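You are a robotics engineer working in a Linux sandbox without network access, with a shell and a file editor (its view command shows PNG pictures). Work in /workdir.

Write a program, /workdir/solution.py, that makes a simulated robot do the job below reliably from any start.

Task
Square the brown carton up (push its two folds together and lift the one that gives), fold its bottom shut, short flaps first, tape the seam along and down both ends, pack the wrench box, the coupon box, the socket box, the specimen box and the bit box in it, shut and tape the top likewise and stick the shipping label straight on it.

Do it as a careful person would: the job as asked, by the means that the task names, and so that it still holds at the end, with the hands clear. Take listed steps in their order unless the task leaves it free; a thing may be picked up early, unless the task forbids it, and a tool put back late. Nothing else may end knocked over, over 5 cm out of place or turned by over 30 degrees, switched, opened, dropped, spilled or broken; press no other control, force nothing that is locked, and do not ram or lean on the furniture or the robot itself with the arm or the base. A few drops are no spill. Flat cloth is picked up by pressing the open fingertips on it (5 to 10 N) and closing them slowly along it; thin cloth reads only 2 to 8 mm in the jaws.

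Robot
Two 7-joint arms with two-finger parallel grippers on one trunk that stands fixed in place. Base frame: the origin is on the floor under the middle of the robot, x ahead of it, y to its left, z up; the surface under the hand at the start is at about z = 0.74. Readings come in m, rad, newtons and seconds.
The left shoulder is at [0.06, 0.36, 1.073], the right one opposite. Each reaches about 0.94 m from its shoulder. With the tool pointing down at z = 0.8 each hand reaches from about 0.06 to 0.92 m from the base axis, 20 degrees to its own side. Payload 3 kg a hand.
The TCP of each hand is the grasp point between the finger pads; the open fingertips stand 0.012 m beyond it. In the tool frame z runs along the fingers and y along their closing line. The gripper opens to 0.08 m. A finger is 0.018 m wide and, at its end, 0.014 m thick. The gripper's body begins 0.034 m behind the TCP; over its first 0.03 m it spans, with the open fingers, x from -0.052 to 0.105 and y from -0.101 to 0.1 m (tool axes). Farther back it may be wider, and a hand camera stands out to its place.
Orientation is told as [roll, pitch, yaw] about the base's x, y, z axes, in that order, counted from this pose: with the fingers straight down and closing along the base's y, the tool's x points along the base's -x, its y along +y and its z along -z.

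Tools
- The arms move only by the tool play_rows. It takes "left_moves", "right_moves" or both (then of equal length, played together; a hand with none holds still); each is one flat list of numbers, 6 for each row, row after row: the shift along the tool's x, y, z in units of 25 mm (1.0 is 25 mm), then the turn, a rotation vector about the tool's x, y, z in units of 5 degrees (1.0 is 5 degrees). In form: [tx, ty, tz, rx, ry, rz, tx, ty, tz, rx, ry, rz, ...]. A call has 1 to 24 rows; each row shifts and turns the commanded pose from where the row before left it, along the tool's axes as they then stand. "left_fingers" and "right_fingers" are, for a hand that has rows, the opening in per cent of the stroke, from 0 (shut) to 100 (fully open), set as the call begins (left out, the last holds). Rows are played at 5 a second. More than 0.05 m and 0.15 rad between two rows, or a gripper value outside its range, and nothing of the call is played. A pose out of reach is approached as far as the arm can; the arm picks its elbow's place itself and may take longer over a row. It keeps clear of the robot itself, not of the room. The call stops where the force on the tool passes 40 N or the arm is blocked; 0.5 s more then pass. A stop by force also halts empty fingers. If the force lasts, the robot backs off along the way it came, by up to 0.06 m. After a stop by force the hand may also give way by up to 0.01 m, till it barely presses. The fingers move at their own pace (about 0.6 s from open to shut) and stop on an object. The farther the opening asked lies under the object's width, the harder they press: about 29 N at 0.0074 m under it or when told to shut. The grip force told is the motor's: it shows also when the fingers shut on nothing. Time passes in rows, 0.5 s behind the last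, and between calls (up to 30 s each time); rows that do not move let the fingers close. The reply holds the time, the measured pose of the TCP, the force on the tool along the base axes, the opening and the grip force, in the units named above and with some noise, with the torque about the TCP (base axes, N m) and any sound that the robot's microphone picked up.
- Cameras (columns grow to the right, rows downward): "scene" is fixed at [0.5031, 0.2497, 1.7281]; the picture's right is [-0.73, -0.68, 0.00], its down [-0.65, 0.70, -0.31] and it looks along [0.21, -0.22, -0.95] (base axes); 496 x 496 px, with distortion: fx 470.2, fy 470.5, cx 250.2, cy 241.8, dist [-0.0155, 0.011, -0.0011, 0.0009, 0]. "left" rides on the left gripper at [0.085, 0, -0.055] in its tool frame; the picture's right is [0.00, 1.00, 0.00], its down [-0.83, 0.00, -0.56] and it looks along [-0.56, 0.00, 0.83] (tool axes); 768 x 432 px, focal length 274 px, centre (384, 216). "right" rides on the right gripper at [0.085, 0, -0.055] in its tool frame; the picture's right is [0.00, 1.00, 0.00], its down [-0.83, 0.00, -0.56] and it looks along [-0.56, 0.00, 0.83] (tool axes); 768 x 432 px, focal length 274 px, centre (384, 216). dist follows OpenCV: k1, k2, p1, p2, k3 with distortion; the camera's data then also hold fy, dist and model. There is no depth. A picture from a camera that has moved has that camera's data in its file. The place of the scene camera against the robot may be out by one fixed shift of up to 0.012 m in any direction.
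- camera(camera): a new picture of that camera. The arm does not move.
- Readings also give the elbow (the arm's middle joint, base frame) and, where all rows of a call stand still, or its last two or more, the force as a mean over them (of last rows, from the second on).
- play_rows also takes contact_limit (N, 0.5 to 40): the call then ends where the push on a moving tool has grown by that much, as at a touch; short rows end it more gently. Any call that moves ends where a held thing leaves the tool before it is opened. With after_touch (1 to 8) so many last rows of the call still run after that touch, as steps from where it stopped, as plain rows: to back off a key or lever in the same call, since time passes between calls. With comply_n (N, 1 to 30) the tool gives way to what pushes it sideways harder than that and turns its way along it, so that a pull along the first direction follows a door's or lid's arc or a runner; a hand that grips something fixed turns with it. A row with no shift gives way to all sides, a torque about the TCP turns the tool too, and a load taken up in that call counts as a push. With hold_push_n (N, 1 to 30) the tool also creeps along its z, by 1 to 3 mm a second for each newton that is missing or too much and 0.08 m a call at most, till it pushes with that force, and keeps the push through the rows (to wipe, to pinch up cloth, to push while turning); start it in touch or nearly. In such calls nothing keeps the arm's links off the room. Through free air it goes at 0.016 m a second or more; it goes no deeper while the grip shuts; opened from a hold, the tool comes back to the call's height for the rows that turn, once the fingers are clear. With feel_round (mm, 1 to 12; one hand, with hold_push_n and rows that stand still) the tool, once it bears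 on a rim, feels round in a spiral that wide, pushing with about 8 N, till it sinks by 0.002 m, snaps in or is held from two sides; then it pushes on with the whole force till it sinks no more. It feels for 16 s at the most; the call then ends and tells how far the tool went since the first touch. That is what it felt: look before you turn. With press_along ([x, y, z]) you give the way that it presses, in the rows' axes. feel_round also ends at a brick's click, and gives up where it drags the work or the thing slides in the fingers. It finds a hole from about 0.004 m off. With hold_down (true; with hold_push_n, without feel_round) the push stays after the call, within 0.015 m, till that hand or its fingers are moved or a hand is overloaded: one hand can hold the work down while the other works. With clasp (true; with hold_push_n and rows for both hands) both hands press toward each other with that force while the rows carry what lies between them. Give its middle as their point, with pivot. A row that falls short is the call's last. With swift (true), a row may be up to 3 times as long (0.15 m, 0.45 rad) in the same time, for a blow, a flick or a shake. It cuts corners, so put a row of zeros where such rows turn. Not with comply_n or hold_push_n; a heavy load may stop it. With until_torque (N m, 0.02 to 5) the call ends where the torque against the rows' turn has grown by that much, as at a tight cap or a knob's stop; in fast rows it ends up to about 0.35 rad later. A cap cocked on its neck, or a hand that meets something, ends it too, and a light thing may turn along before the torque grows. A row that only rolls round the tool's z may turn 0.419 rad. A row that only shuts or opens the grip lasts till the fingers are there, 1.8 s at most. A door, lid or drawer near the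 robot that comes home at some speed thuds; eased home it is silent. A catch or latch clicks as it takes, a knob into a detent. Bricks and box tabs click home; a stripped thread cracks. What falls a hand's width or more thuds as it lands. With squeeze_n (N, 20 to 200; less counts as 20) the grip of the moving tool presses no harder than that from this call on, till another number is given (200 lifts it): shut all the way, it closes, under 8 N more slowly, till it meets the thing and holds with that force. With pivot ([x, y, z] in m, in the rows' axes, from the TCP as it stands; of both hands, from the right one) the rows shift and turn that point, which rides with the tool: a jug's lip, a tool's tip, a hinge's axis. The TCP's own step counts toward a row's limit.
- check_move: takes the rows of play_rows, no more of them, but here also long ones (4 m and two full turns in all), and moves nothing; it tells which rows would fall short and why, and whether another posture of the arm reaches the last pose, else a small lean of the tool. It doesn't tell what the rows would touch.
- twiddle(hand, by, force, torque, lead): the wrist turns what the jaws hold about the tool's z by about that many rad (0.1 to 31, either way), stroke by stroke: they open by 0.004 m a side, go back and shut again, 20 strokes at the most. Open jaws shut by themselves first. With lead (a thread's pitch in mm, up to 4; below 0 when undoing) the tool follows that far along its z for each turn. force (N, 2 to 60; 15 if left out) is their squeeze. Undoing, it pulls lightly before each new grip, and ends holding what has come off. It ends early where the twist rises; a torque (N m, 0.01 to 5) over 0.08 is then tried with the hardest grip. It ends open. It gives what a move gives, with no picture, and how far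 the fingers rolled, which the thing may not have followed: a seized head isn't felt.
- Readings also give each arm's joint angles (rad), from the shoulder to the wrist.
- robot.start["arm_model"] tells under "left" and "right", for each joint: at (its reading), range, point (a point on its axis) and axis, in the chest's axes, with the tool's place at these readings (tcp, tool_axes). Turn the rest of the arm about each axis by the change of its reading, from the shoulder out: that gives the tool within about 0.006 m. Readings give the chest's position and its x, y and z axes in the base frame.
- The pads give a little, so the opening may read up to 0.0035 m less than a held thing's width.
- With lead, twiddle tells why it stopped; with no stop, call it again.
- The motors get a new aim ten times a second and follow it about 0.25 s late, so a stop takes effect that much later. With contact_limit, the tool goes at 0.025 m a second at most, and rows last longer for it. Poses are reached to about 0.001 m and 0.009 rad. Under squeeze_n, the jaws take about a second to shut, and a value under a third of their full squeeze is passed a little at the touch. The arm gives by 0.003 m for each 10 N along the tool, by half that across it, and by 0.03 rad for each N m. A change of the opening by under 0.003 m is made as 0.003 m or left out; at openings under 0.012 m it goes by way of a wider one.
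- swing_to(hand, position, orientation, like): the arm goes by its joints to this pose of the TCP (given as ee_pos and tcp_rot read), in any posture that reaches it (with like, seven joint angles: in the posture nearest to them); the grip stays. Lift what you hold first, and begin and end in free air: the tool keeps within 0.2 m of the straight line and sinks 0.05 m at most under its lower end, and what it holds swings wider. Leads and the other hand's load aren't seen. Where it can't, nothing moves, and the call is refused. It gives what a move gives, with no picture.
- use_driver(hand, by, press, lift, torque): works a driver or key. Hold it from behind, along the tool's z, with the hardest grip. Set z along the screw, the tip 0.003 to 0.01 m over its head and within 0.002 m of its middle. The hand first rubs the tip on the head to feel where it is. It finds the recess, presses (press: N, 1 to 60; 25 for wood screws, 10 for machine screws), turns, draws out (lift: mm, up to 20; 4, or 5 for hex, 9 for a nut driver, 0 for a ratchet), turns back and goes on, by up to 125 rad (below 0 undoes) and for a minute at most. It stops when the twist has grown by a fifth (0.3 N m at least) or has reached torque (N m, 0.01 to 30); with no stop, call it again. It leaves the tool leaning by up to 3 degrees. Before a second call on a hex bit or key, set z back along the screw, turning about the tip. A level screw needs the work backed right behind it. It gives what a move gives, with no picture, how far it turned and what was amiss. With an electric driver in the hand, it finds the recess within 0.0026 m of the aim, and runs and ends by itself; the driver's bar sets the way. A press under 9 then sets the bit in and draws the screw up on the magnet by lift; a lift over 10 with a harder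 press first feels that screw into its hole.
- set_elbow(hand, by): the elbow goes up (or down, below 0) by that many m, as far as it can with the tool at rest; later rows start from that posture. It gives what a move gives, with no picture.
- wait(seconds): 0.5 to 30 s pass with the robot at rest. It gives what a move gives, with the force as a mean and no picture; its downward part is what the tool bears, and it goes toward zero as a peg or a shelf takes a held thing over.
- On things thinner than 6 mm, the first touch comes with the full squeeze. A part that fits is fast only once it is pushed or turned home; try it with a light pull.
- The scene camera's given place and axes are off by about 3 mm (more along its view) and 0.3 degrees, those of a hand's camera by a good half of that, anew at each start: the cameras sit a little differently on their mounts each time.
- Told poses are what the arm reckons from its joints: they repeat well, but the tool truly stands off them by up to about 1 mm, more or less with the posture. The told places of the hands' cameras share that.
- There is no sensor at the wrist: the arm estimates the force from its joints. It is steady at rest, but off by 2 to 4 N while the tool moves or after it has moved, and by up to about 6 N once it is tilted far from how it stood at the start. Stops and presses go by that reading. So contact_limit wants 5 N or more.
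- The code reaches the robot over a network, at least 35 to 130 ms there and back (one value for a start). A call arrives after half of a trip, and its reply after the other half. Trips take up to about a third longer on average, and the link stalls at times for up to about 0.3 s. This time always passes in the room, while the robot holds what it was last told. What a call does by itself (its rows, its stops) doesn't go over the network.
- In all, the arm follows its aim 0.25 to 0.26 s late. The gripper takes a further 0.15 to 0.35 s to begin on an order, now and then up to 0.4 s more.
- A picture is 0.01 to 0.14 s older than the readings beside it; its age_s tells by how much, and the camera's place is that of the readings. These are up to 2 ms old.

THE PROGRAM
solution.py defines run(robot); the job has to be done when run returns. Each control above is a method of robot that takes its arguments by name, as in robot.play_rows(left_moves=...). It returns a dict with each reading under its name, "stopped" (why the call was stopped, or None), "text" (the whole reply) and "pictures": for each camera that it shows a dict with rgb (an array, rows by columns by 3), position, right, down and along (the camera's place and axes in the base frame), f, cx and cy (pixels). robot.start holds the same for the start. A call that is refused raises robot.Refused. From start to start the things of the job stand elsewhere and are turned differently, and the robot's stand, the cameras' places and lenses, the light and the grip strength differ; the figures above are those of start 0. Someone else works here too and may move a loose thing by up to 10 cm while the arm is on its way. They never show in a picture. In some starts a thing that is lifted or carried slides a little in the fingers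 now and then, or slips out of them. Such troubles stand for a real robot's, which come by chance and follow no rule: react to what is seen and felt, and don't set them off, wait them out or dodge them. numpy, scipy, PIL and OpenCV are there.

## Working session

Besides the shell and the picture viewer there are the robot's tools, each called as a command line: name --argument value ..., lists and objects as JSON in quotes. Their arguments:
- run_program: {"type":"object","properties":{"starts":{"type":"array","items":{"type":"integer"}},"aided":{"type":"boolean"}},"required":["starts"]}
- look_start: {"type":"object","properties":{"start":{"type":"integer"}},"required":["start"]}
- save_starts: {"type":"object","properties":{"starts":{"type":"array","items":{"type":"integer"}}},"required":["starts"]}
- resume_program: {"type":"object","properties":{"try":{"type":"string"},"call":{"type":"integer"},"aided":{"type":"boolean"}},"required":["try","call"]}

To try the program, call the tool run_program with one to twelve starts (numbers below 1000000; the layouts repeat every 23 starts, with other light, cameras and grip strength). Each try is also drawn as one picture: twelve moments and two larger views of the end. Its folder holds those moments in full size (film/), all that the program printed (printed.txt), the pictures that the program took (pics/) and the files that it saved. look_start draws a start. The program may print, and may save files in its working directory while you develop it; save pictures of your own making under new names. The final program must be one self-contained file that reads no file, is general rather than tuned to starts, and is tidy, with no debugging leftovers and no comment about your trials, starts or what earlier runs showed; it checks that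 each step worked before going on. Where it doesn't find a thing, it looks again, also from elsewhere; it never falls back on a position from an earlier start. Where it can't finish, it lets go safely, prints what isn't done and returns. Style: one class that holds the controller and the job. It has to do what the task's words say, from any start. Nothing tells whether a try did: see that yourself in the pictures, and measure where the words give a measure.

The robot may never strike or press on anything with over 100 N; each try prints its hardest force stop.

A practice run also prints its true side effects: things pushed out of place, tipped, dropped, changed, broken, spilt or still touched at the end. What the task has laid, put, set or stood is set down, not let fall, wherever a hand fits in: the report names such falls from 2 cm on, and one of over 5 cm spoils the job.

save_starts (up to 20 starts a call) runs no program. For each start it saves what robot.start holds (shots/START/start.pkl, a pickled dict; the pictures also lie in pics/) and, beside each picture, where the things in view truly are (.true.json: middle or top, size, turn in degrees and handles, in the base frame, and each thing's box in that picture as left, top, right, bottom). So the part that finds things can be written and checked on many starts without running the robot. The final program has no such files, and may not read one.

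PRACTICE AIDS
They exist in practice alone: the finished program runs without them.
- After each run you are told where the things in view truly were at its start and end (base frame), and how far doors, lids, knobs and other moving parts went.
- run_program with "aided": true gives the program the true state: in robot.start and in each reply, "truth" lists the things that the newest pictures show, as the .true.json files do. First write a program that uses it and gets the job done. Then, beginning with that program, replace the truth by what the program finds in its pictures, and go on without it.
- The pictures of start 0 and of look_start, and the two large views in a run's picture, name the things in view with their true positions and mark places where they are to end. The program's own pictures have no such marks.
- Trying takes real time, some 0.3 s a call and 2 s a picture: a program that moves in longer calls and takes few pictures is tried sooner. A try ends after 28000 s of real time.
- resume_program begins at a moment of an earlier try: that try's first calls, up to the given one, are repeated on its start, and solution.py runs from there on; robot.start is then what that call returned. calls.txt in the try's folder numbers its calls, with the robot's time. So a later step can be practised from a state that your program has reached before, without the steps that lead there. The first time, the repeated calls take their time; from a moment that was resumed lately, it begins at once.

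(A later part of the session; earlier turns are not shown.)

```bash
cd /workdir; cat src/a_shapes.py src/b_motion.py
```

```text
# Shapes are lists of rectangles, each a corner and two sides; a line has one side only.


def cuboid(low, high):
    sides = np.diag(np.subtract(high, low))
    return [(low + sides[i] * end, sides[i - 1], sides[i - 2]) for i in range(3) for end in (0, 1)]


def line(start, end):
    return start, end - start, np.zeros(3)


def level(xs, ys, z):
    return [(np.array([xs[0], ys[0], z]), X * (xs[1] - xs[0]), Y * (ys[1] - ys[0]))]


def polygon(corners, z):
    points = np.array([(x, y, z) for x, y in corners])
    return [line(*ends) for ends in zip(points, np.roll(points, 1, axis=0))]


def circle(centre, radius, z):
    return polygon(centre + radius * np.transpose(sin_cos(np.arange(0, 360, 15))), z)


def moved(pose, shape):
    return [(apply(pose, corner), pose[:3, :3] @ u, pose[:3, :3] @ v) for corner, u, v in shape]


def flat_shape():
    """The four upper flaps of the flat carton, with the layer under them at the folds."""
    slot = np.array([0, LEFT_FOLD - 2 * HALF_W, 0.7525])
    shape = []
    for fold, wall in (((0, LEFT_FOLD, 0.7475), 0.0445), ((0, RIGHT_FOLD, 0.7525), 0.048)):
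        inset = np.copysign(SLOT, fold[1]) * Y
        for out in (X, -X):
            corner = fold - inset + wall * out
            shape += [(corner, FLAP * out, slot - fold + 2 * inset),
                      (corner, FLAP * out, (TABLE - fold[2]) * Z)]
    return shape


def lying_shape(lean):
    """The tube on its side, with its upright walls leaning to the right by that much."""
    sin, cos = sin_cos(lean)
    corner = np.array([0, -HALF_L - BOARD / 2, TABLE])
    width, wall = (2 * HALF_L + BOARD) * Y, (2 * HALF_W + BOARD) * (Z * cos - Y * sin)
    return [(start - half * X, 2 * half * X, side) for start, side, half in (
        (corner, width, HALF_TUBE), (corner + wall, width, HALF_TUBE),
        (corner, wall, HALF_TUBE - BOARD), (corner + width, wall, HALF_TUBE - BOARD))]


def carton_shape(face, short, long):
    """The standing carton, its pairs of short and long upper flaps folded inward by these angles."""
    shape = []
    for yaw, angles, out, half, z in ((0, short, HALF_L, HALF_W, face - 0.008),
                                      (90, long, HALF_W, HALF_L, face - 0.0045)):
        wall = np.array([BOARD / 2, -half, TABLE]), 2 * half * Y, (z - TABLE) * Z
        flap = np.array([BOARD / 2, SLOT - half, 0]), 2 * (half - SLOT) * Y, FLAP * Z
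        for end, angle in zip((0, 180), np.broadcast_to(angles, 2)):
            side = turn(Z, yaw + end) @ shift(out)
            shape += moved(side, [wall]) + moved(side @ shift(z=z) @ turn(Y, -angle), [flap])
    return shape


def taped_shape(face):
    return (cuboid((-HALF_L - 0.001, -HALF_W - 0.001, TABLE), (HALF_L + 0.001, HALF_W + 0.001, face - 0.003))
            + level((-HALF_L, HALF_L), (-HALF_TAPE, HALF_TAPE), face - 0.0025))


def box_shape(size, inset=0.0):
    x, y = np.array(size[:2]) / 2 - inset
    return cuboid((-x, -y, TABLE + inset), (x, y, TABLE + size[2]))


def handle_shape(inset=0.0):
    return cuboid(np.add((HANDLE_ENDS[0], HANDLE_Y - HANDLE_WIDTH / 2, 0.753), inset),
                  np.subtract((HANDLE_ENDS[1], HANDLE_Y + HANDLE_WIDTH / 2, 0.785), inset))


def fallen_gun_shape(rest):
    """The edges and the paints that show from above when the gun rests that way."""
    def upper(lines):
        return [part for part in moved(GUN_RESTS[rest], lines) if part[0][2] > level_of_roll - 0.01]

    def rings(radius):
        return circle(ROLL_AT, radius, ROLL_TOP) + circle(ROLL_AT, radius, 2 * GUN_HEIGHT - ROLL_TOP)

    level_of_roll = apply(GUN_RESTS[rest], (*ROLL_AT, GUN_HEIGHT))[2]
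    edges = moved(GUN_RESTS[rest], handle_shape()) + upper(rings(ROLL) + polygon(PLATE, TABLE + 0.001))
    red = moved(GUN_RESTS[rest], handle_shape(0.004))
    if rest == PLATE_DOWN:
        return edges + upper(rings(HUB)), [(red + upper(rings(HUB - 0.008)), RED), (upper(rings(0.045)), ORANGE)]
    return edges, [(red, RED), (upper(circle(ROLL_AT, ROLL, GUN_HEIGHT) + circle((0, 0), ROLLER, GUN_HEIGHT)), ORANGE)]


def label_shape(z, inset=0.0):
    x, y = np.subtract(LABEL_HALF, inset)
    return level((-x, x), (-y, y), z)


def outline(shape, eye):
    """Points on the shape's edges that can be seen from the eye, and the edges' directions."""
    rows = []
    for corner, u, v in shape:
        for start, side in ((corner, u), (corner + v, u), (corner, v), (corner + u, v)):
            length, ray = np.linalg.norm(side), start + side / 2 - eye
            count = int(np.ceil(np.linalg.norm(np.cross(side, ray)) / (ray @ ray) / 0.03))
            rows += [(*start + side * (i + 0.5) / count, *side / length) for i in range(count)]
    rows = np.array(rows)
    rows = rows[np.unique(rows[:, :3].round(4), axis=0, return_index=True)[1]]
    rays = rows[:, :3] - eye
    seen = np.ones(len(rows), bool)
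    for corner, u, v in shape:
        normal = np.cross(u, v)
        part = (corner - eye) @ normal / (rays @ normal + 1e-15)
        hit = eye + part[:, None] * rays - corner
        inside = [np.abs(hit @ side - side @ side / 2) < side @ side * 0.499 for side in (u, v)]
        seen &= ~((part > 0) & (part < 0.995) & inside[0] & inside[1])
    return rows[seen, :3], rows[seen, 3:]


# Pictures

WAYS = 16


def project(view, points):
    local = (points - view["eye"]) @ view["axes"]
    return view["centre"] + view["f"] * local[..., :2] / np.maximum(local[..., 2:], 1e-3)


def sample(view, image, points):
    """The image's values at those of the points that are in view."""
    u, v = pixels_of(view, points)
    return image[v, u][view["free"][v, u] > 0]


def pixels_of(view, points):
    last = np.array(view["free"].shape[::-1]) - 1
    return np.moveaxis(np.rint(np.clip(project(view, points), 0, last)).astype(int), -1, 0)


def blanked(view, bodies):
    """The view without the pixels that these bodies, each given by its corners, cover."""
    free = view["free"].copy()
    for corners in bodies:
        if np.all((corners - view["eye"]) @ view["axes"][:, 2] > 0.01):
            cv2.fillConvexPoly(free, cv2.convexHull(project(view, corners).astype(np.int32)), 0)
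    return {**view, "free": free}


def make_view(picture, hand, gap):
    """A hand's picture with its camera, its edges and the pixels free of fingers."""
    image = np.log(np.ascontiguousarray(picture["rgb"], np.float32) + 12)
    mix = np.float32([[0, 1, 0], [1, -1, -1], [0, 0, 1]])
    view = {"eye": np.array(picture["position"]), "f": picture["f"],
            "centre": np.array([picture["cx"], picture["cy"]]),
            "axes": np.column_stack([picture[axis] for axis in ("right", "down", "along")]),
            "edges": edge_maps(image), "colours": cv2.GaussianBlur(image, (0, 0), 0.7) @ mix,
            "free": np.pad(np.ones(np.subtract(image.shape[:2], 6), np.uint8), 3)}
    profile = ((-0.002, 0.014), (0.017, 0.014), (0.004, -0.02), (0.03, -0.03))
    fingers = [[(x, side * (gap / 2 + out), z) for x in (-0.011, 0.011) for out, z in profile]
               for side in (-1, 1)]
    return blanked(view, apply(hand, fingers))


def handle_marks(view):
    """The pixel row where the red handle in the hand ends, and its width near the camera."""
    u = int(view["centre"][0])
    strip = view["colours"][-75:, u - 14:u + 15].mean(axis=1) * (0.5, 1, 1)
    end = np.linalg.norm(strip[2:] - strip[:-2], axis=1).argmax()
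    red = view["colours"][10:60, u - 130:u + 130, 1:].sum(axis=2) > 0.25
    return np.array([end, np.median(red.sum(axis=1))])


def likeness(view, colour):
    """How like the colour (0 to 255) each pixel is; shade counts for little."""
    wood = sample(view, view["colours"], patch(np.eye(4), (0.55, 0.95), (-0.55, 0.45), TABLE))
    misfit = (view["colours"] - np.median(wood, axis=0) - colour[:3]) / (colour[3], colour[4], colour[4])
    return (255 * np.exp(-(misfit ** 2).sum(axis=2))).astype(np.uint8)


def edge_maps(image):
    """For each direction, how clearly (0 to 255) a straight edge runs that way through each pixel."""
    slope_x, slope_y = (cv2.Sobel(image, -1, dx, 1 - dx, scale=0.125) for dx in (1, 0))
    u, v = np.meshgrid(*[np.arange(-7, 8)] * 2)
    maps = []
    for way in range(WAYS):
        sin, cos = sin_cos(180 * way / WAYS)
        stroke = np.exp(-(u * cos + v * sin) ** 2 / 40 - (v * cos - u * sin) ** 2 / 1.2)
        across = cv2.filter2D(slope_y * float(cos) - slope_x * float(sin), -1, stroke / stroke.sum())
        strength = np.sqrt(cv2.transform(across ** 2, np.full((1, 3), 1 / 3)))
        maps.append(np.maximum(strength - cv2.GaussianBlur(strength, (0, 0), 4), 0))
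    maps = np.maximum(np.array(maps) - np.median(np.max(maps, axis=0)), 0)
    strongest = cv2.dilate(maps.max(axis=0), np.ones((7, 7), np.uint8))
    return np.array([cv2.GaussianBlur(way, (0, 0), 1.7) for way in 255 * maps / (strongest + 0.004)], np.uint8)


def support(view, maps, points, directions, places):
    """For each place (x, y, yaw in radians), the maps' sum at the points and how many are in view."""
    def placed(local):
        turned = (local[:, 0] + 1j * local[:, 1]) * np.exp(1j * places[:, 2:])
        return np.stack(np.broadcast_arrays(turned.real + places[:, :1], turned.imag + places[:, 1:2],
                                            local[:, 2]), axis=-1)

    points, way = placed(points), 0
    if len(maps) > 1:
        run = project(view, points + 0.002 * (placed(directions) - placed(0 * directions)))
        run -= project(view, points)
        way = np.rint(np.arctan2(run[..., 1], run[..., 0]) * WAYS / np.pi).astype(int) % WAYS
    u, v = pixels_of(view, points)
    free = view["free"][v, u]
    return (maps[way, v, u] * free).sum(axis=1) / 255, free.sum(axis=1)


def fit(shape, views, guess, span, turn_span, paints=()):
    """The place near the guess where a shape best matches the views, and how well (0 to 1).

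    The matches are those of the shape's edges and of each paint, which is a shape whose
    edges lie in a colour, and that colour.
    """
    parts = [shape] + [part for part, _ in paints]
    evidence = [[view["edges"]] + [likeness(view, colour)[None] for _, colour in paints]
                for view in views]
    step = np.clip(span / 10, 0.002, 0.008)
    unit = np.array([1, 1, 1 / max(np.hypot(*corner[:2]) for corner, _, _ in shape)])
    reach = np.ceil(np.array([span, span, np.radians(turn_span)]) / (step * unit)).astype(int)
    grid = np.array(list(itertools.product(*(range(-n, n + 1) for n in reach))))
    places = np.array([*guess[:2, 3], np.radians(yaw_of(guess))]) + grid * step * unit
    around = np.array(list(itertools.product((-1, 0, 1), repeat=3)))
    while step > 0.0003:
        sums = np.zeros((2, len(parts), len(places)))
        for view, layers in zip(views, evidence):
            eye = apply(np.linalg.inv(guess), view["eye"])
            for layer, (part, maps) in enumerate(zip(parts, layers)):
                points, directions = outline(part, eye)
                slack = int(0.6 * step * view["f"] / np.linalg.norm(points.mean(axis=0) - eye))
                maps = np.array([cv2.dilate(image, np.ones((2 * slack + 1,) * 2)) for image in maps])
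                for first in range(0, len(places), 1000):
                    batch = slice(first, first + 1000)
                    sums[:, layer, batch] += support(view, maps, points, directions, places[batch])
                sums[1, layer] += 0.1 * len(points)
        matches = sums[0] / sums[1]
        order = np.argsort(-(matches.sum(axis=0) + matches[0]))[:40]
        guess = place(*places[order[0], :2], np.degrees(places[order[0], 2]))
        step /= 2
        places = np.unique((places[order, None] + around * step * unit).reshape(-1, 3).round(7), axis=0)
    return guess, matches[:, order[0]]


class Packer:
    """Controls the robot and does the job."""

    def __init__(self, robot):
        self.robot = robot
        self.reading = robot.start
        self.told = {hand: self.pose(hand) for hand in HANDS}
        self.carton = None
        self.gun = None
        self.gun_home = None
        self.gun_longer = 0.0
        self.label = None
        self.boxes = {}

    # Moving

    def pose(self, hand):
        pose = shift(*self.reading[hand + "_ee_pos"])
        pose[:3, :3] = Rotation.from_euler("xyz", self.reading[hand + "_tcp_rot"]).as_matrix()
        return pose @ CAMERA_BEHIND

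    def gap(self, hand):
        return self.reading[hand + "_finger_gap"]

    def holds(self, hand, width):
        return abs(self.gap(hand) + 0.0015 - width) < 0.005

    def move(self, ways, step=0.04, swing=7.5, fingers=None, settle=0, **options):
        """Lead each hand through its poses, by at most step and swing a row."""
        tracks = {hand: [self.told[hand]] for hand in ways}
        for goals in zip(*ways.values()):
            legs = [(track, track[-1], goal) for track, goal in zip(tracks.values(), goals)]
            spans = np.array([apart(start, goal) for _, start, goal in legs]) / (step, swing)
            count = max(1, int(np.ceil(spans.max() - 1e-6)))
            for track, start, goal in legs:
                track += [between(start, goal, (i + 1) / count) for i in range(count)]
        for track in tracks.values():
            track += [track[-1]] * settle
        rows = len(next(iter(tracks.values()))) - 1
        for first in range(0, rows, 24):
            self.play({hand: track[first:first + 25] for hand, track in tracks.items()},
                      fingers, options)

    def play(self, tracks, fingers, options, tries=3):
        call = dict(options)
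        for hand, track in tracks.items():
            rows = []
            for start, goal in zip(track, track[1:]):
                step, twist = difference(start, goal)
                rows += [*(step @ start[:3, :3] / 0.025), *(np.degrees(twist) / 5)]
            call[hand + "_moves"] = [float(value) for value in rows]
            if fingers is not None:
                call[hand + "_fingers"] = float(np.clip(100 * fingers / OPEN, 0, 100))
        try:
            self.reading = self.robot.play_rows(**call)
        except self.robot.Refused:
            self.wait(0.5)
            self.told.update({hand: self.pose(hand) for hand in tracks})
            if tries == 1:
                raise
            left_off = np.argmin(sum(
                np.array([apart(self.told[hand], pose) for pose in track[1:]]) @ (1, 0.005)
                for hand, track in tracks.items()))
            self.play({hand: [self.told[hand], *track[1 + left_off:]] for hand, track in tracks.items()},
                      fingers, options, tries - 1)
            return
        stopped = self.reading["stopped"]
        for hand, track in tracks.items():
            cut_short = stopped or f"{hand} hand out of reach" in self.reading["text"]
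            self.told[hand] = self.pose(hand) if cut_short else track[-1]
        if stopped:
            raise RuntimeError(f"the move was stopped: {stopped}")
        for hand, track in tracks.items():
            if not near(self.told[hand], track[-1], 0.004, 3):
                raise RuntimeError(f"the {hand} hand fell short of its pose")

    def go(self, hand, *poses, **options):
        self.move({hand: poses}, **options)

    def go_by(self, hand, x, y, z, **options):
        self.go(hand, shift(x, y, z) @ self.told[hand], **options)

    def go_both(self, frame, poses, **options):
        self.move({LEFT: [frame @ pose for pose in poses],
                   RIGHT: [frame @ mirror(pose) for pose in poses]}, **options)

    def spread(self, out, up):
        self.move({LEFT: [shift(0, out, up) @ self.told[LEFT]],
                   RIGHT: [shift(0, -out, up) @ self.told[RIGHT]]})

    def touch(self, hand, pose):
        """Go slowly toward the pose till the hand presses on something; tell whether it does."""
        try:
            self.go(hand, pose, step=0.002, settle=1, contact_limit=10)
        except RuntimeError:
            if not self.reading["stopped"]:
                raise
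        return bool(self.reading["stopped"])

    def set_fingers(self, hand, gap):
        self.go_by(hand, 0, 0, 0, fingers=gap, settle=3)

    def wait(self, seconds):
        self.reading = self.robot.wait(seconds=seconds)

    def withdraw(self, hand):
        """Open the fingers a little, draw the hand back along them and raise it."""
        if self.told[hand][2, 3] < 0.98:
            self.set_fingers(hand, self.gap(hand) + 0.015)
            self.go(hand, self.told[hand] @ shift(z=-0.05), step=0.015)
            self.go_by(hand, 0, 0, max(1.0 - self.told[hand][2, 3], 0))

    def attempt(self, action, *arguments):
        """Tell whether the action went through without trouble."""
        try:
            action(*arguments)
        except (RuntimeError, self.robot.Refused) as trouble:
            print(f"Trouble in {action.__name__}: {trouble}")
            return False
        return True

    @staticmethod
    def within_reach(hand, pose):
        wrist = apply(pose, (0, 0, -0.2104)) - SHOULDER[hand]
        along = wrist @ pose[:3, 2]
        return np.hypot(np.sqrt(wrist @ wrist - along ** 2) - 0.088, along) < 0.703

    def reachable(self, hand, pose):
        """The pose, drawn toward the shoulder as far as the arm needs."""
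        inward = SHOULDER[hand] - pose[:3, 3]
        for _ in range(30):
            if not self.within_reach(hand, pose):
                pose = shift(*0.01 * inward[:2]) @ pose
        return pose

    @staticmethod
    def hand_room(pose, gap, points):
        """How near the hand comes to the points."""
        blocks = [((-0.026, -0.101, -0.11), (0.026, 0.101, -0.034)),
                  ((-0.052, -0.03, -0.082), (0.11, 0.03, -0.045)),
                  ((-0.045, -0.045, -0.3), (0.045, 0.045, -0.11))]
        for side in (-1, 1):
            for thick, low, high in ((FINGER_THICK, -0.008, TIP), (0.025, -0.034, -0.008)):
                inner, outer = sorted((side * gap / 2, side * (gap / 2 + thick)))
                blocks.append(((-FINGER_HALF, inner, low), (FINGER_HALF, outer, high)))
        return room(pose, blocks, points)

    @staticmethod
    def leaning(tilt):
        """The left hand pointing down and inward, its camera outside."""
        return turn(X, -tilt) @ CAMERA_OUTSIDE

    @staticmethod
    def on_flap(hinge, out, angle, radius, hand, tips, press=0.0, inside=False):
        """The pose in which the tips bear on a flap that is folded inward by the angle."""
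        sin, cos = sin_cos(angle)
        normal, along = out * cos + Z * sin, Z * cos - out * sin
        if inside:
            normal = -normal
        tips = apply(hand, tips)
        clear = (0 if inside else BOARD) - press - (tips @ normal).min()
        return shift(*hinge + normal * clear + along * (radius - (tips @ along).mean())) @ hand

    def on_long_flap(self, face, angle, radius, tilt, press=0.0, inside=False):
        hinge = np.array([0, HALF_W, face - BOARD])
        return self.on_flap(hinge, Y, angle, radius, self.leaning(tilt), TIP_EDGES, press, inside)
```

```bash
cd /workdir; cat src/c_vision.py; cat src/z_dev.py
```

```text
    # Seeing

    def look(self, hand):
        """Take a picture; an open hand at rest is free, so its told place is set right."""
        if self.gap(hand) > OPEN - 0.002:
            self.told[hand] = shift(*difference(self.told[hand], self.pose(hand))[0]) @ self.told[hand]
        picture = self.robot.camera(camera=hand)["pictures"][hand]
        return make_view(picture, self.pose(hand), self.gap(hand))

    def search(self, what, hands, see, movers=None):
        """Look with these hands till see finds something in the views, also from elsewhere."""
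        for step in (None, (0, 0, 0.05), (-0.06, 0, 0.02), (0.1, 0, 0)):
            if step:
                self.move({hand: [self.reachable(hand, shift(*step) @ self.told[hand])]
                           for hand in movers or hands}, settle=2)
            found = see([self.look(hand) for hand in hands])
            if found:
                return found
        raise RuntimeError(f"{what} is not to be seen")

    def see_carton(self, views, *shapes, span=0.04):
        """Place the carton by the first shape; tell whether it matches better than the others."""
        for reach in ((span, 250 * span), (0.16, 45)):
            frame, (match,) = fit(shapes[0], views, self.carton, *reach)
            if match > 0.145:
                if any(fit(other, views, frame, 0.002, 0.5)[1][0] > match for other in shapes[1:]):
                    return False
                self.carton = frame
                return True
        return False

    def box_top(self, name):
        frame, (length, width, height) = self.boxes[name]
        return patch(frame, (-length / 2, length / 2), (-width / 2, width / 2), TABLE + height)

    def see_box(self, views, name):
        """Look for a box where it was, then everywhere, lying on any of its faces."""
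        def match(size, guess, *reach):
            return fit(box_shape(size), views, guess, *reach, [(box_shape(size, 0.004), colour)])

        (length, width, height), colour, _ = BOXES[name]
        others = [self.box_top(other) for other in self.boxes if other != name]
        views = [blanked(view, others) for view in views]
        searches = [(size, place(0.74, 0.26, 0), 0.22, 90) for size in
                    ((length, width, height), (length, height, width), (width, height, length))]
        if name in self.boxes:
            searches.insert(0, (*self.boxes[name][::-1], 0.01, 12))
        for size, *where in searches:
            frame, matches = match(size, *where)
            if matches[1] > 0.3 and matches @ (1, 0.1) > 0.22:
                self.boxes[name] = match(size, frame, 0.006, 6)[0], size
                return True
        return False

    def see_gun(self, views):
        middle = shift(0.15, -0.04)
        edges = handle_shape() + circle(ROLL_AT, HUB, ROLL_TOP) + circle(ROLL_AT, ROLL, ROLL_TOP)
        red = handle_shape(0.004) + circle(ROLL_AT, HUB - 0.008, ROLL_TOP)
        for y, *reach in ((-0.47, 0.16, 45), (-0.47, 0.22, 180), (-0.1, 0.22, 180)):
            frame, matches = fit(moved(middle, edges), views, place(0.74, y, 10), *reach,
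                                 [(moved(middle, red), RED)])
            if np.all(matches > (0.2, 0.55)):
                self.gun = frame @ middle
                return True
        return False

    def see_label(self, views):
        feeder = level((-0.02, 0.06), (-0.044, 0.044), LABEL_HEIGHT)
        frame, matches = fit(label_shape(LABEL_HEIGHT), views, place(0.88, -0.33, 0), 0.16, 45,
                             [(label_shape(LABEL_HEIGHT, 0.002), WHITE), (feeder, DARK)])
        if np.all(matches > (0.22, 0.4, 0.2)):
            self.label = frame
            return True
        return False

    def flank(self, height):
        """Hold the open hands to both sides of the carton, their cameras looking at it."""
        self.go_both(place(*self.carton[:2, 3], 0), [shift(0, 0.16, height) @ CAMERA_OUTSIDE],
                     fingers=OPEN, settle=2)

    def find_carton(self, *shapes):
        """Place the carton by the first shape, and return the views that showed it."""
        return self.search("the carton", HANDS, lambda views: self.see_carton(views, *shapes) and views)

    def survey(self):
        self.go_both(np.eye(4), [OVERLOOK], fingers=OPEN, settle=2)
        self.carton = place(0.71, -0.01, 0)
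        missing = {"the flat carton": lambda views: self.see_carton(views, flat_shape(), span=0.14),
                   "the tape gun": lambda views: self.see_gun(views[1:]),
                   "the label": lambda views: self.see_label(views[1:])}
        for name in BOXES:
            missing[f"the {name} box"] = lambda views, name=name: self.see_box(views[:1], name)

        def see_all(views):
            for what in [what for what, see in missing.items() if see(views)]:
                del missing[what]
            return not missing

        try:
            self.search("something", HANDS, see_all)
        except RuntimeError as trouble:
            raise RuntimeError(f"{', '.join(missing)}: {trouble}") from trouble

    def clutter(self, *without):
        """Points on the tops of the things that stand round the carton."""
        parts = [self.box_top(name) for name in self.boxes if name not in without]
        roll = patch(np.eye(4), (-ROLL, ROLL), (-ROLL, ROLL), ROLL_TOP + 0.003)
        roll = roll[np.hypot(roll[:, 0], roll[:, 1]) < ROLL + 0.002]
        parts += [apply(self.gun @ shift(*ROLL_AT), roll),
                  patch(self.gun, HANDLE_ENDS, (HANDLE_Y - 0.012, HANDLE_Y + 0.012), 0.788),
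                  patch(self.gun, (-0.06, ROLLER), (-ROLLER, 0.025), ROLL_TOP + 0.003),
                  patch(self.label, (-0.026, 0.092), (-0.06, 0.06), LABEL_HEIGHT)]
        return np.vstack(parts)


# ---------------- development wrapper ----------------
import pickle, sys, re, time
def _f(v,n=1): return '['+' '.join(f'{a:.{n}f}' for a in v)+']'
def _wrap(a,m): return (a+m/2)%m-m/2
_fit=fit; _fits=[]
def fit(*a,**k):
    r=_fit(*a,**k); _fits.append(_f(r[1]*100,0)); return r
_hm=handle_marks
def handle_marks(v):
    m=_hm(v); print('m',_f(m,0),end=' '); return m
class Dev(Packer):
    MODE='truth'
    def __init__(s,robot):
        super().__init__(robot); s.T={}; s.n=0; s.rec=0; s.shots=[]
    def where(s):
        f=sys._getframe(); o=[]
        while f:
            n=f.f_code.co_name
            if n not in('where','play','move','go','go_by','go_both','spread','set_fingers','follow','folds','roll','press','feel','bend','log','look','note','report','search','find_carton','find_box','<dictcomp>','flank','<lambda>','<listcomp>','see_all','see') and not n.startswith('see_') and 'solution' in f.f_code.co_filename: o.append(f'{n}:{f.f_lineno}')
            f=f.f_back
        return o[0] if o else ''
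    def feel(s,*a):
        d,g=super().feel(*a); print(f'feel {d*1e3:.0f}/{g*1e3:.1f}',end=' '); return d,g
    def play(s,tracks,fingers,options,*more):
        s.T={}
        if more: print(s.n,s.where(),'REFUSED')
        try: return super().play(tracks,fingers,options,*more)
        finally:
            s.n+=1; r=s.reading
            extra=[l for l in r['text'].split('\n') if not l.startswith(('clock','left_','right_','chest','left joints','right joints','stops so far'))]
            o=[f"{h[0]} e{_f((s.pose(h)[:3,3]-t[-1][:3,3])*1e3)} F{_f(r[h+'_contact_force'],0)} g{s.gap(h)*1e3:.1f}/{r[h+'_grasp_force']:.0f} q{_f(r[h+'_joint angles'],1)}" for h,t in tracks.items()]
            s.log(f"{r['clock']:.0f}s",*o,*extra)
            if any(('heard' not in l or 'thud' in l) and 'contact' not in l for l in extra): print(s.n,s.where(),*[l[:90] for l in extra])
    def log(s,*a):
        with open('log.txt','a') as f: print(s.n,s.where(),*a,file=f)
    def wait(s,t): super().wait(t); s.n+=1
    def look(s,camera):
        real=s.robot
        class Tap:
            def camera(_,camera):
                r=real.camera(camera=camera); s.n+=1
                s.T.update({t['name']:t for t in r.get('truth') or []}); s.raw=dict(r['pictures'][camera]); return r
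        s.robot=Tap()
        try: v=super().look(camera)
        finally: s.robot=real
        s.raw.update(camera=camera,gap=s.gap(camera),hand=s.pose(camera))
        pickle.dump(dict(kind='look',where=s.where(),views=[{**s.raw,'rgb':cv2.imencode('.png',s.raw['rgb'])[1]}],T=s.T,carton=s.carton,gun=s.gun,label=s.label,boxes=s.boxes),open(f'look_{s.n:03d}_{s.where().split(":")[0]}.pkl','wb'))
        s.log('look',camera); return v
    def flaps(s):
        return ' '.join(f"{k.replace('brown carton ','').replace(' flap','').replace('bottom','b').replace('top','t').replace('wall','w').replace(' ','.')}:{t['now']:.0f}" for k,t in sorted(s.T.items()) if 'now' in t)
    def true_carton(s,flat,lying,guess):
        T=s.T
        if flat:
            if 'brown carton' in T: t=T['brown carton']; return place(*t['centre'][:2],t['yaw']+90)
            for k,d in (('brown carton back wall',-0.15),('brown carton left wall',0.03)):
                if k in T:
                    t=T[k]; a=_wrap(np.degrees(np.arctan2(t['axis'][1],t['axis'][0])),180); return place(*t['centre'][:2],a)@shift(0,-d)
            return None
        pts=[];ang=[]
        for k,t in T.items():
            if not k.startswith('brown carton') or 'inside' in k: continue
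            side='front' if k=='brown carton' else k.split()[2]
            if lying and 'flap' in k: continue
            pts.append((side,np.array(t['pivot'] if 'flap' in k else t['centre'])[:2]))
            if 'axis' in t and abs(t['axis'][2])<0.3: ang.append(np.degrees(np.arctan2(t['axis'][1],t['axis'][0])))
            if k=='brown carton': ang.append(t['yaw'])
        if not pts or not ang: return None
        g=yaw_of(guess); yaw=g+np.mean([_wrap(a-g,90) for a in ang]); W=turn(Z,yaw)[:2,:2]; c=[]
        for side,p in pts:
            d=0.105 if side in('left','right') else 0 if lying else 0.075
            opts=[p-W@(np.array(e)*d) for e in((1,0),(-1,0),(0,1),(0,-1))]
            c.append(min(opts,key=lambda o:np.linalg.norm(o-guess[:2,3])))
        return place(*np.mean(c,0),yaw)
    def report(s,tag,ok,got,true,old=None,sym=360,extra=''):
        o=[tag,'ok' if ok else 'NOT FOUND',*_fits]; _fits.clear(); bad=not ok
        if ok:
            o+=[_f(got[:2,3],3),f'{yaw_of(got):.1f}']
            if old is not None: o+=['moved',_f((got-old)[:2,3]*1e3,0)]
            if true is not None:
                e=(got[:2,3]-true[:2,3])*1e3; a=_wrap(yaw_of(got)-yaw_of(true),sym); o+=['err',_f(e),f'{a:.1f}d']; bad=np.linalg.norm(e)>7 or abs(a)>(8 if sym==180 else 3)
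        s.log(*o,extra)
        if bad and not (not ok and tag in BOXES and s.where().startswith(('hover','pack'))): print(s.n,s.where(),*o)
        return ok
    def see_carton(s,views,*shapes,**k):
        old=s.carton; _fits.clear(); ok=super().see_carton(views,*shapes,**k)
        return s.report('carton',ok,s.carton,s.true_carton(len(shapes[0])==8 and shapes[0][0][0][2]>0.745,len(shapes[0])==4,s.carton),old,extra=s.flaps())
    def see_box(s,views,name,*a,**k):
        old=s.boxes.get(name,[None])[0]; _fits.clear(); ok=super().see_box(views,name,*a,**k); t=s.T.get(name+' box')
        return s.report(name,ok,ok and s.boxes[name][0],t and place(*t['centre'][:2],t['yaw']),old,180)
    def see_gun(s,views):
        old=s.gun; _fits.clear(); ok=super().see_gun(views); t=s.T.get('red tape gun')
        return s.report('gun',ok,s.gun,t and place(*t['centre'][:2],t['yaw'])@shift(0.1407,-0.0487),old)
    def see_label(s,views):
        old=s.label; _fits.clear(); ok=super().see_label(views); t=s.T.get('shipping label')
        return s.report('label',ok,s.label,t and place(*t['centre'][:2],t['yaw']+90),old)
    def see_laid_label(s,views):
        _fits.clear(); ok=super().see_laid_label(views); r=np.linalg.inv(s.carton)@s.label
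        print('label',*_fits,_f(r[:2,3]*1e3,0),f'{yaw_of(r):.1f}',end='; '); return ok
    def put_gun_back(s):
        print(f"G{s.reading['right_grasp_force']:.0f}",end='; '); super().put_gun_back()
    def grip_box(s,name,g):
        print(f"{name[:3]} f{g['free']*1e3:.0f} dip{g['dip']*1e3:.0f} o{g['offset']*1e3:.0f} y{yaw_of(g['pose']):.0f}",end='; '); super().grip_box(name,g)
    def attempt(s,action,*a):
        def tapped(*a):
            try: action(*a)
            except Exception as e:
                import traceback; print('@',s.n,[f'{f.name}:{f.lineno}' for f in traceback.extract_tb(e.__traceback__)][1:4],end=' '); raise
        tapped.__name__=action.__name__
        return super().attempt(tapped,*a)
def run(robot):
    Dev(robot).do_job()
```

```bash
cd /workdir; sed -n 1,330p src/d_job.py
```

```text
    def work_carton(self, action, height, before, *after):
        """Act till the carton, seen from this height, has the first of the shapes after."""
        def see(views):
            self.carton = goal
            if self.see_carton(views, *after):
                return "done"
            self.carton = start
            return self.see_carton(views, before) and "not done"

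        for _ in range(3):
            start = self.carton
            if not self.attempt(action):
                for hand in HANDS:
                    self.withdraw(hand)
            goal = self.carton
            self.flank(height)
            if self.search("the carton", HANDS, see) == "done":
                return
        raise RuntimeError(f"{action.__name__} leaves the carton as it was")

    # Squaring the carton up

    def at_fold(self, hand, y, z):
        """The pose in which the inner edge of the fingertips is at (y, z) of the flat carton."""
        pose = self.leaning(7) @ shift(FINGER_HALF, 0, -TIP)
        return shift(0, y, z) @ (pose if hand == LEFT else mirror(pose))

    def squaring_place(self):
        """Where the flat carton leaves the hands room at both folds."""
        things = self.clutter()
        sheet = [((-HALF_TUBE, RIGHT_FOLD, 0), (HALF_TUBE, LEFT_FOLD, 1))]
        hands = (self.at_fold(LEFT, LEFT_FOLD + 0.014, 0.742),
                 self.at_fold(RIGHT, RIGHT_FOLD - 0.014, 0.748))
        room_now = min(room(self.carton, sheet, things), 0.01)

        def cost(frame):
            x, y = frame[:2, 3]
            at_folds = min(self.hand_room(frame @ hand, 0.04, things) for hand in hands)
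            on_the_way = min(room(between(self.carton, frame, part), sheet, things)
                             for part in (0.3, 0.6, 1))
            return (np.hypot(x - 0.68, y + 0.02) + 0.001 * abs(yaw_of(frame))
                    + 10 * max(0.015 - at_folds, 0) + 5 * max(room_now - on_the_way, 0))

        best = min((place(x, y, yaw_of(self.carton) * part) for part in (0, 0.5, 1)
                    for x in np.arange(0.62, 0.73, 0.02) for y in np.arange(-0.06, 0.05, 0.02)),
                   key=cost)
        return best if cost(best) < cost(self.carton) - 0.025 else None

    def drag_flat(self, goal):
        things = self.clutter()
        options = [shift(x, y, 0.7615) @ CAMERA_BEHIND for x in (0, -0.035) for y in (-0.2, -0.18)]
        grips = {LEFT: shift(0, 0.05, 0.7595) @ CAMERA_BEHIND,
                 RIGHT: max(options, key=lambda grip: min(
                     self.hand_room(self.carton @ grip, 0.04, things), 0.015))}

        def follow(frames, **options):
            self.move({hand: [frame @ grips[hand] for frame in frames] for hand in HANDS}, **options)

        follow([shift(-0.03, 0, 0.16) @ self.carton], fingers=OPEN, settle=2)
        self.find_carton(flat_shape())
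        follow([shift(z=0.02) @ self.carton], fingers=0.04)
        follow([self.carton], step=0.008, settle=1)
        follow([between(self.carton, goal, part / 4) for part in (1, 2, 3, 4)], step=0.01, settle=2)
        self.spread(0.01, 0.03)
        self.spread(0.07, 0.15)
        self.carton = goal

    def raise_walls(self):
        """Push the folds together, lift the right one and bend the walls past square."""
        def folds(pairs, **options):
            self.move({hand: [self.carton @ self.at_fold(hand, *pair[i]) for pair in pairs]
                       for i, hand in enumerate(HANDS)}, **options)

        def corner(angle, crease, rise):
            sin, cos = sin_cos(angle)
            return crease - 2 * HALF_W * cos, 0.7425 + 2 * HALF_W * sin + rise

        def left_crease(angle):
            """The rising left wall meets the hand's body, which shoves the carton aside."""
            sin, cos = sin_cos(angle)
            return LEFT_FOLD + min(-BOARD * sin, -0.0337 - (BOARD - 0.0612 * cos) / sin)

        left, right = LEFT_FOLD, RIGHT_FOLD
        folds([((left + 0.012, 0.83), (right - 0.014, 0.83))], fingers=OPEN, settle=2)
        self.find_carton(flat_shape())
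        folds([((left + 0.012, 0.79), (right - 0.014, 0.79))], fingers=0.04)
        folds([((left + 0.012, 0.75), (right - 0.014, 0.754))], step=0.015, settle=1)
        folds([((left + 0.012, 0.7437), (right - 0.014, 0.748))], step=0.002, settle=1)
        folds([((left - 0.005, 0.7437), (right + 0.006, 0.748))], step=0.005, settle=2)
        folds([((left - 0.006, 0.7437), (right + 0.008, 0.758)),
               ((left - 0.007, 0.7437), (right + 0.013, 0.773))], step=0.003, settle=2)
        folds([((left, 0.7437), corner(angle, left_crease(angle) - 2 * HALF_L + 0.005,
                                      np.interp(angle, (65, 88), (0, -0.003))))
               for angle in sweep(9, 95, 3)], settle=1)
        self.go(LEFT, self.carton @ self.at_fold(LEFT, left + 0.014, 0.755), step=0.005)
        self.go(LEFT, self.carton @ self.at_fold(LEFT, left + 0.11, 0.9))
        self.carton = self.carton @ shift(0, left_crease(95) + 0.005 - left)

        def bend(angles, rises):
            poses = [self.at_fold(RIGHT, *corner(angle, -HALF_L, np.interp(angle, *rises)))
                     for angle in angles]
            self.go(RIGHT, *(self.carton @ pose for pose in poses))

        bend(sweep(95, 135, 2), ((95, 135), (-0.003, 0.001)))
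        self.wait(7)
        bend(sweep(135, 90, 3), ((90, 110, 135), (0.012, 0.005, 0.003)))
        self.go_by(RIGHT, 0, 0, 0.03, step=0.008)
        self.spread(0.05, 0.08)

    def open_tube(self):
        goal = self.squaring_place()
        if goal is not None:
            self.drag_flat(goal)
        self.raise_walls()

    def square_up(self):
        self.work_carton(self.open_tube, 1.05, flat_shape(), *map(lying_shape, (0, -12, 12)))

    # Turning the carton over between both hands

    def turn_over(self, half, grip, lift, angles, tilts, goal):
        """Clasp the walls at grip, turn the carton about y and set it down with the grip at goal."""
        def clasp(frame, out, part):
            angle = angles[0] + (angles[1] - angles[0]) * part
            tilt = np.interp(part, *tilts)
            edge = np.copysign(FINGER_HALF, tilt)
            pose = (turn(Y, angle) @ shift(0, half + out, edge) @ self.leaning(90 - tilt)
                    @ shift(edge, 0, -TIP))
            return frame @ pose, frame @ mirror(pose)

        def follow(steps, **options):
            self.move(dict(zip(HANDS, zip(*(clasp(*step) for step in steps)))), **options)

        def at_height(frame, z):
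            return shift(z=z - frame[2, 3]) @ frame

        squeeze = -0.004
        follow([(at_height(grip, 0.99), 0.06, 0)], fingers=0.05)
        follow([(grip, 0.025, 0), (grip, 0.006, 0)])
        follow([(grip, squeeze, 0)], step=0.003, settle=2)
        follow([(at_height(grip, lift), squeeze, 0)], step=0.02, settle=1)
        parts = np.linspace(0, 1, int(abs(angles[1] - angles[0]) / 6.6) + 1)[1:]
        follow([(at_height(between(grip, goal, part), lift), squeeze, part) for part in parts],
               swing=8.4, settle=2)
        follow([(shift(z=0.01) @ goal, squeeze, 1)], step=0.02, settle=1)
        follow([(shift(z=-0.002) @ goal, squeeze, 1)], step=0.004, settle=2)
        follow([(goal, 0.006, 1)], step=0.005)
        follow([(shift(z=0.02) @ goal, 0.026, 1), (at_height(goal, 1.0), 0.05, 1)])

    def stand_up(self):
        """Stand the carton on its top flaps, its length across the table."""
        goal = place(0.665, -0.06, 0)
        self.turn_over(OUTER_L, self.carton @ shift(0.005, 0, 0.838), 0.915, (-35, 55),
                       ((0, 1), (47, 47)), goal @ shift(0.025, 0, 0.86))
        self.carton = goal @ turn(Z, 90)

    def flip(self):
        tilts = ((0, 0.22, 0.39, 0.56, 0.72, 0.89, 1), (-40, -30, -20, -10, 10, 35, 47))
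        self.go_both(self.carton, [shift(-0.03, 0.26, 1.03) @ CAMERA_BEHIND])
        self.turn_over(OUTER_W, self.carton @ shift(z=0.836), 0.91, (180, 0), tilts,
                       WORKPLACE @ shift(z=0.8195))
        self.carton = WORKPLACE

    def turn_upright(self):
        taped = taped_shape(BOTTOM_FACE)
        self.work_carton(self.flip, 1.05, taped, carton_shape(TOP_FACE, 0, 0), taped)

    # The bottom

    def fold_bottom_short_flaps(self):
        hand = turn(X, -30) @ CAMERA_BEHIND
        tips = [(0, -OPEN / 2 - offset, TIP) for offset in (0, FINGER_THICK)]
        hinge = np.array([0, HALF_L, BOTTOM_FACE - 2 * BOARD])

        def pose(angle, press, radius=None):
            radius = radius or np.interp(angle, (0, 60, 90, 130), (0.055, 0.045, 0.04, 0.034))
            return self.on_flap(hinge, Y, angle, radius, hand, tips, press)

        frame = self.carton @ turn(Z, -90)
        self.spread(0.06, 0)
        self.go_both(frame, [pose(0, -0.06, 0.14), pose(0, -0.03, 0.1), pose(0, -0.01)], fingers=OPEN)
        self.go_both(frame, [pose(angle, 0.002) for angle in sweep(0, 160)])
        self.wait(10)
        self.go_both(frame, [pose(angle, -0.001) for angle in sweep(160, 70)])
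        self.spread(0.07, 0.12)

    def carry_round(self):
        """Carry the carton round by a long flap till its length points away from the robot."""
        pinch = shift(0, -HALF_W - BOARD / 2, 0.97) @ CAMERA_BEHIND
        start = self.carton
        self.move({LEFT: [shift(0.65, 0.27, 1.08) @ CAMERA_OUTSIDE],
                   RIGHT: [shift(z=0.08) @ start @ pinch]}, fingers=0.04)
        self.go(RIGHT, start @ pinch)
        self.set_fingers(RIGHT, 0)
        self.go_by(RIGHT, 0, 0, 0.02, step=0.01)
        self.go(RIGHT, *(shift(z=0.02) @ between(start, WORKPLACE, part) @ pinch
                         for part in np.linspace(0, 1, 14)))
        self.go(RIGHT, WORKPLACE @ pinch, step=0.007, settle=2)

    def turn_lengthwise(self):
        for _ in range(4):
            self.attempt(self.carry_round)
            self.carton = place(*self.told[RIGHT][:2, 3], yaw_of(self.told[RIGHT]) % 360 - 180)
            self.carton = self.carton @ shift(0, HALF_W + BOARD / 2)
            self.set_fingers(RIGHT, 0.04)
            self.go_by(RIGHT, 0, 0, 0.08)
            self.go_by(RIGHT, 0, -0.08, 0.04)
            self.flank(1.1)
            self.find_carton(carton_shape(BOTTOM_FACE, 92, 0))
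            if near(self.carton, WORKPLACE, 0.015, 7):
                return
        raise RuntimeError("could not turn the carton lengthwise")

    def fold_bottom_long_flaps(self):
        def pose(angle, press, radius=0.06):
            return self.on_long_flap(BOTTOM_FACE, angle, radius, 40, press)

        self.go_both(self.carton, [pose(0, -0.05, 0.13), pose(0, -0.01)], fingers=OPEN)
        self.go_both(self.carton, [pose(angle, 0.001 + angle * 2e-5) for angle in sweep(0, 90)])
        self.wait(10)
        self.go_both(self.carton, [pose(angle, -0.002) for angle in sweep(90, 40)])
        self.spread(0.1, 0.08)

    def hold_shut(self, face):
        """Press both long flaps down with the left hand astride the seam."""
        astride = self.carton @ shift(-0.065, 0, face + 0.009) @ turn(Y, -16) @ CAMERA_BEHIND
        self.go_by(RIGHT, 0, -0.14, 0)
        self.go(LEFT, shift(z=0.09) @ astride, fingers=0.05)
        self.go(LEFT, astride, step=0.012, settle=2)

    def shut_bottom(self):
        """Fold the bottom flaps and leave the left hand holding the long ones down."""
        def shapes(shorts, longs):
            return [carton_shape(BOTTOM_FACE, *angles) for angles in itertools.product(shorts, longs)]

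        standing, short_in = shapes((0, 92), [0])
        self.work_carton(self.stand_up, 1.1, lying_shape(0), standing)
        self.work_carton(self.fold_bottom_short_flaps, 1.1, standing,
                         *shapes((92, (92, 0), (0, 92)), [0]))
        self.turn_lengthwise()
        self.work_carton(self.fold_bottom_long_flaps, 1.08, short_in,
                         *shapes([92], (52, (52, 0), (0, 52))))
        self.hold_shut(BOTTOM_FACE)

    # Taping

    def find_gun(self):
        """Place the gun from close by, following it if it lies elsewhere now."""
        for _ in range(3):
            expected = self.gun
            self.go(RIGHT, *(self.reachable(RIGHT, shift(x, 0, z) @ self.gun @ GUN_GRIP)
                             for x, z in ((0, 0.2), (-0.03, 0.11))), fingers=OPEN, settle=2)
            self.search("the tape gun", [RIGHT], self.see_gun)
            if near(self.gun, expected, 0.04, 15):
                return

    def has_gun(self):
        return (self.gun_home is not None and self.gap(RIGHT) > HANDLE_WIDTH / 2
                and self.reading["right_grasp_force"] > 10)

    def take_gun(self):
        """Pick the gun up; return how its handle looked in the fingers before the lift."""
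        self.find_gun()
        grip = self.gun @ GUN_GRIP
        self.go(RIGHT, shift(z=0.05) @ grip, fingers=0.06)
        self.go(RIGHT, grip, step=0.02, settle=1, contact_limit=10)
        self.set_fingers(RIGHT, 0)
        if not self.holds(RIGHT, HANDLE_WIDTH):
            raise RuntimeError("the fingers missed the gun's handle")
        if self.gun_home is None:
            self.gun_home = self.gun
        marks = handle_marks(self.look(RIGHT))
        self.go(RIGHT, *(shift(z=z) @ grip for z in (0.005, 0.015, 0.03, 0.05, 0.075, 0.1)), GUN_LEVEL)
        return marks

    def fetch_gun(self, face):
        """Bring the gun over the carton's far end, checking that it sits as taken."""
        marks = self.take_gun()
        self.go(RIGHT, self.gun_pose(0.64, -0.3, face + 0.06, 0),
                self.carton @ self.gun_pose(GUN_END - 0.03, -0.14, face + 0.05, -3),
                self.carton @ self.gun_pose(GUN_END + 0.014, 0, face + 0.03, -6), settle=2)
        if np.any(np.abs(handle_marks(self.look(RIGHT)) - marks) > (6, 14)):
            raise RuntimeError("the gun has slid in the fingers")

    def lay_gun_down(self):
        grip = self.gun_home @ GUN_GRIP
        if self.told[RIGHT][1, 3] > -0.26:
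            away = 0.02 * np.sign(self.told[RIGHT][0, 3] - self.carton[0, 3])
            self.go(RIGHT, *(self.reachable(RIGHT, shift(away, y, z) @ self.told[RIGHT])
                             for y, z in ((0, 0.02), (-0.2, 0.08))),
                    self.gun_pose(0.62, -0.3, 0.95, -10))
        self.go(RIGHT, GUN_LEVEL)
        self.go(RIGHT, *(shift(z=z) @ grip for z in (0.1, 0.07, 0.045, 0.025, 0.012)))
        self.touch(RIGHT, shift(z=-0.001) @ grip)
        self.set_fingers(RIGHT, 0.06)
        self.gun, self.gun_home = self.gun_home, None
        self.go(RIGHT, shift(z=0.06) @ grip, self.reachable(RIGHT, shift(z=0.2) @ grip))

    def put_gun_back(self):
        """Lay the gun where it was taken, picking it up again if it has been lost."""
        for _ in range(6):
            if self.has_gun():
                self.attempt(self.lay_gun_down)
            else:
                self.withdraw(RIGHT)
                if self.gun_home is not None:
                    self.attempt(self.take_gun)
            if self.gun_home is None:
                return
        raise RuntimeError("could not put the tape gun back")

    @staticmethod
    def gun_pose(x, y, z, lean, longer=0.0):
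        """The hand that holds the gun upright with its roller at this point."""
        gun = shift(x, y, z) @ turn(Y, lean) @ aim(-Y, -Z)
        return gun @ shift(-longer, 0, -GUN_HEIGHT) @ GUN_GRIP

    def is_taped(self, face):
        """Tell whether tape, more orange than the card, lies along the seam and down both ends."""
        def shows_tape(view, frame, side):
            tape, card = (sample(view, view["colours"], patch(frame, (-0.006, 0.006), ys, 0))
                          for ys in (np.sort([0.002 * side, 0.012 * side]),
                                     np.sort([0.04 * side, 0.06 * side])))
            tints = [np.median(colours @ (0, 1, -1)) for colours in (tape, card) if len(colours)]
            return len(tints) < 2 or tints[0] - tints[1] > 0.13

        self.flank(face + 0.14)
        views = self.find_carton(taped_shape(face))
        spots = [(view, shift(x, 0, face), side)
```

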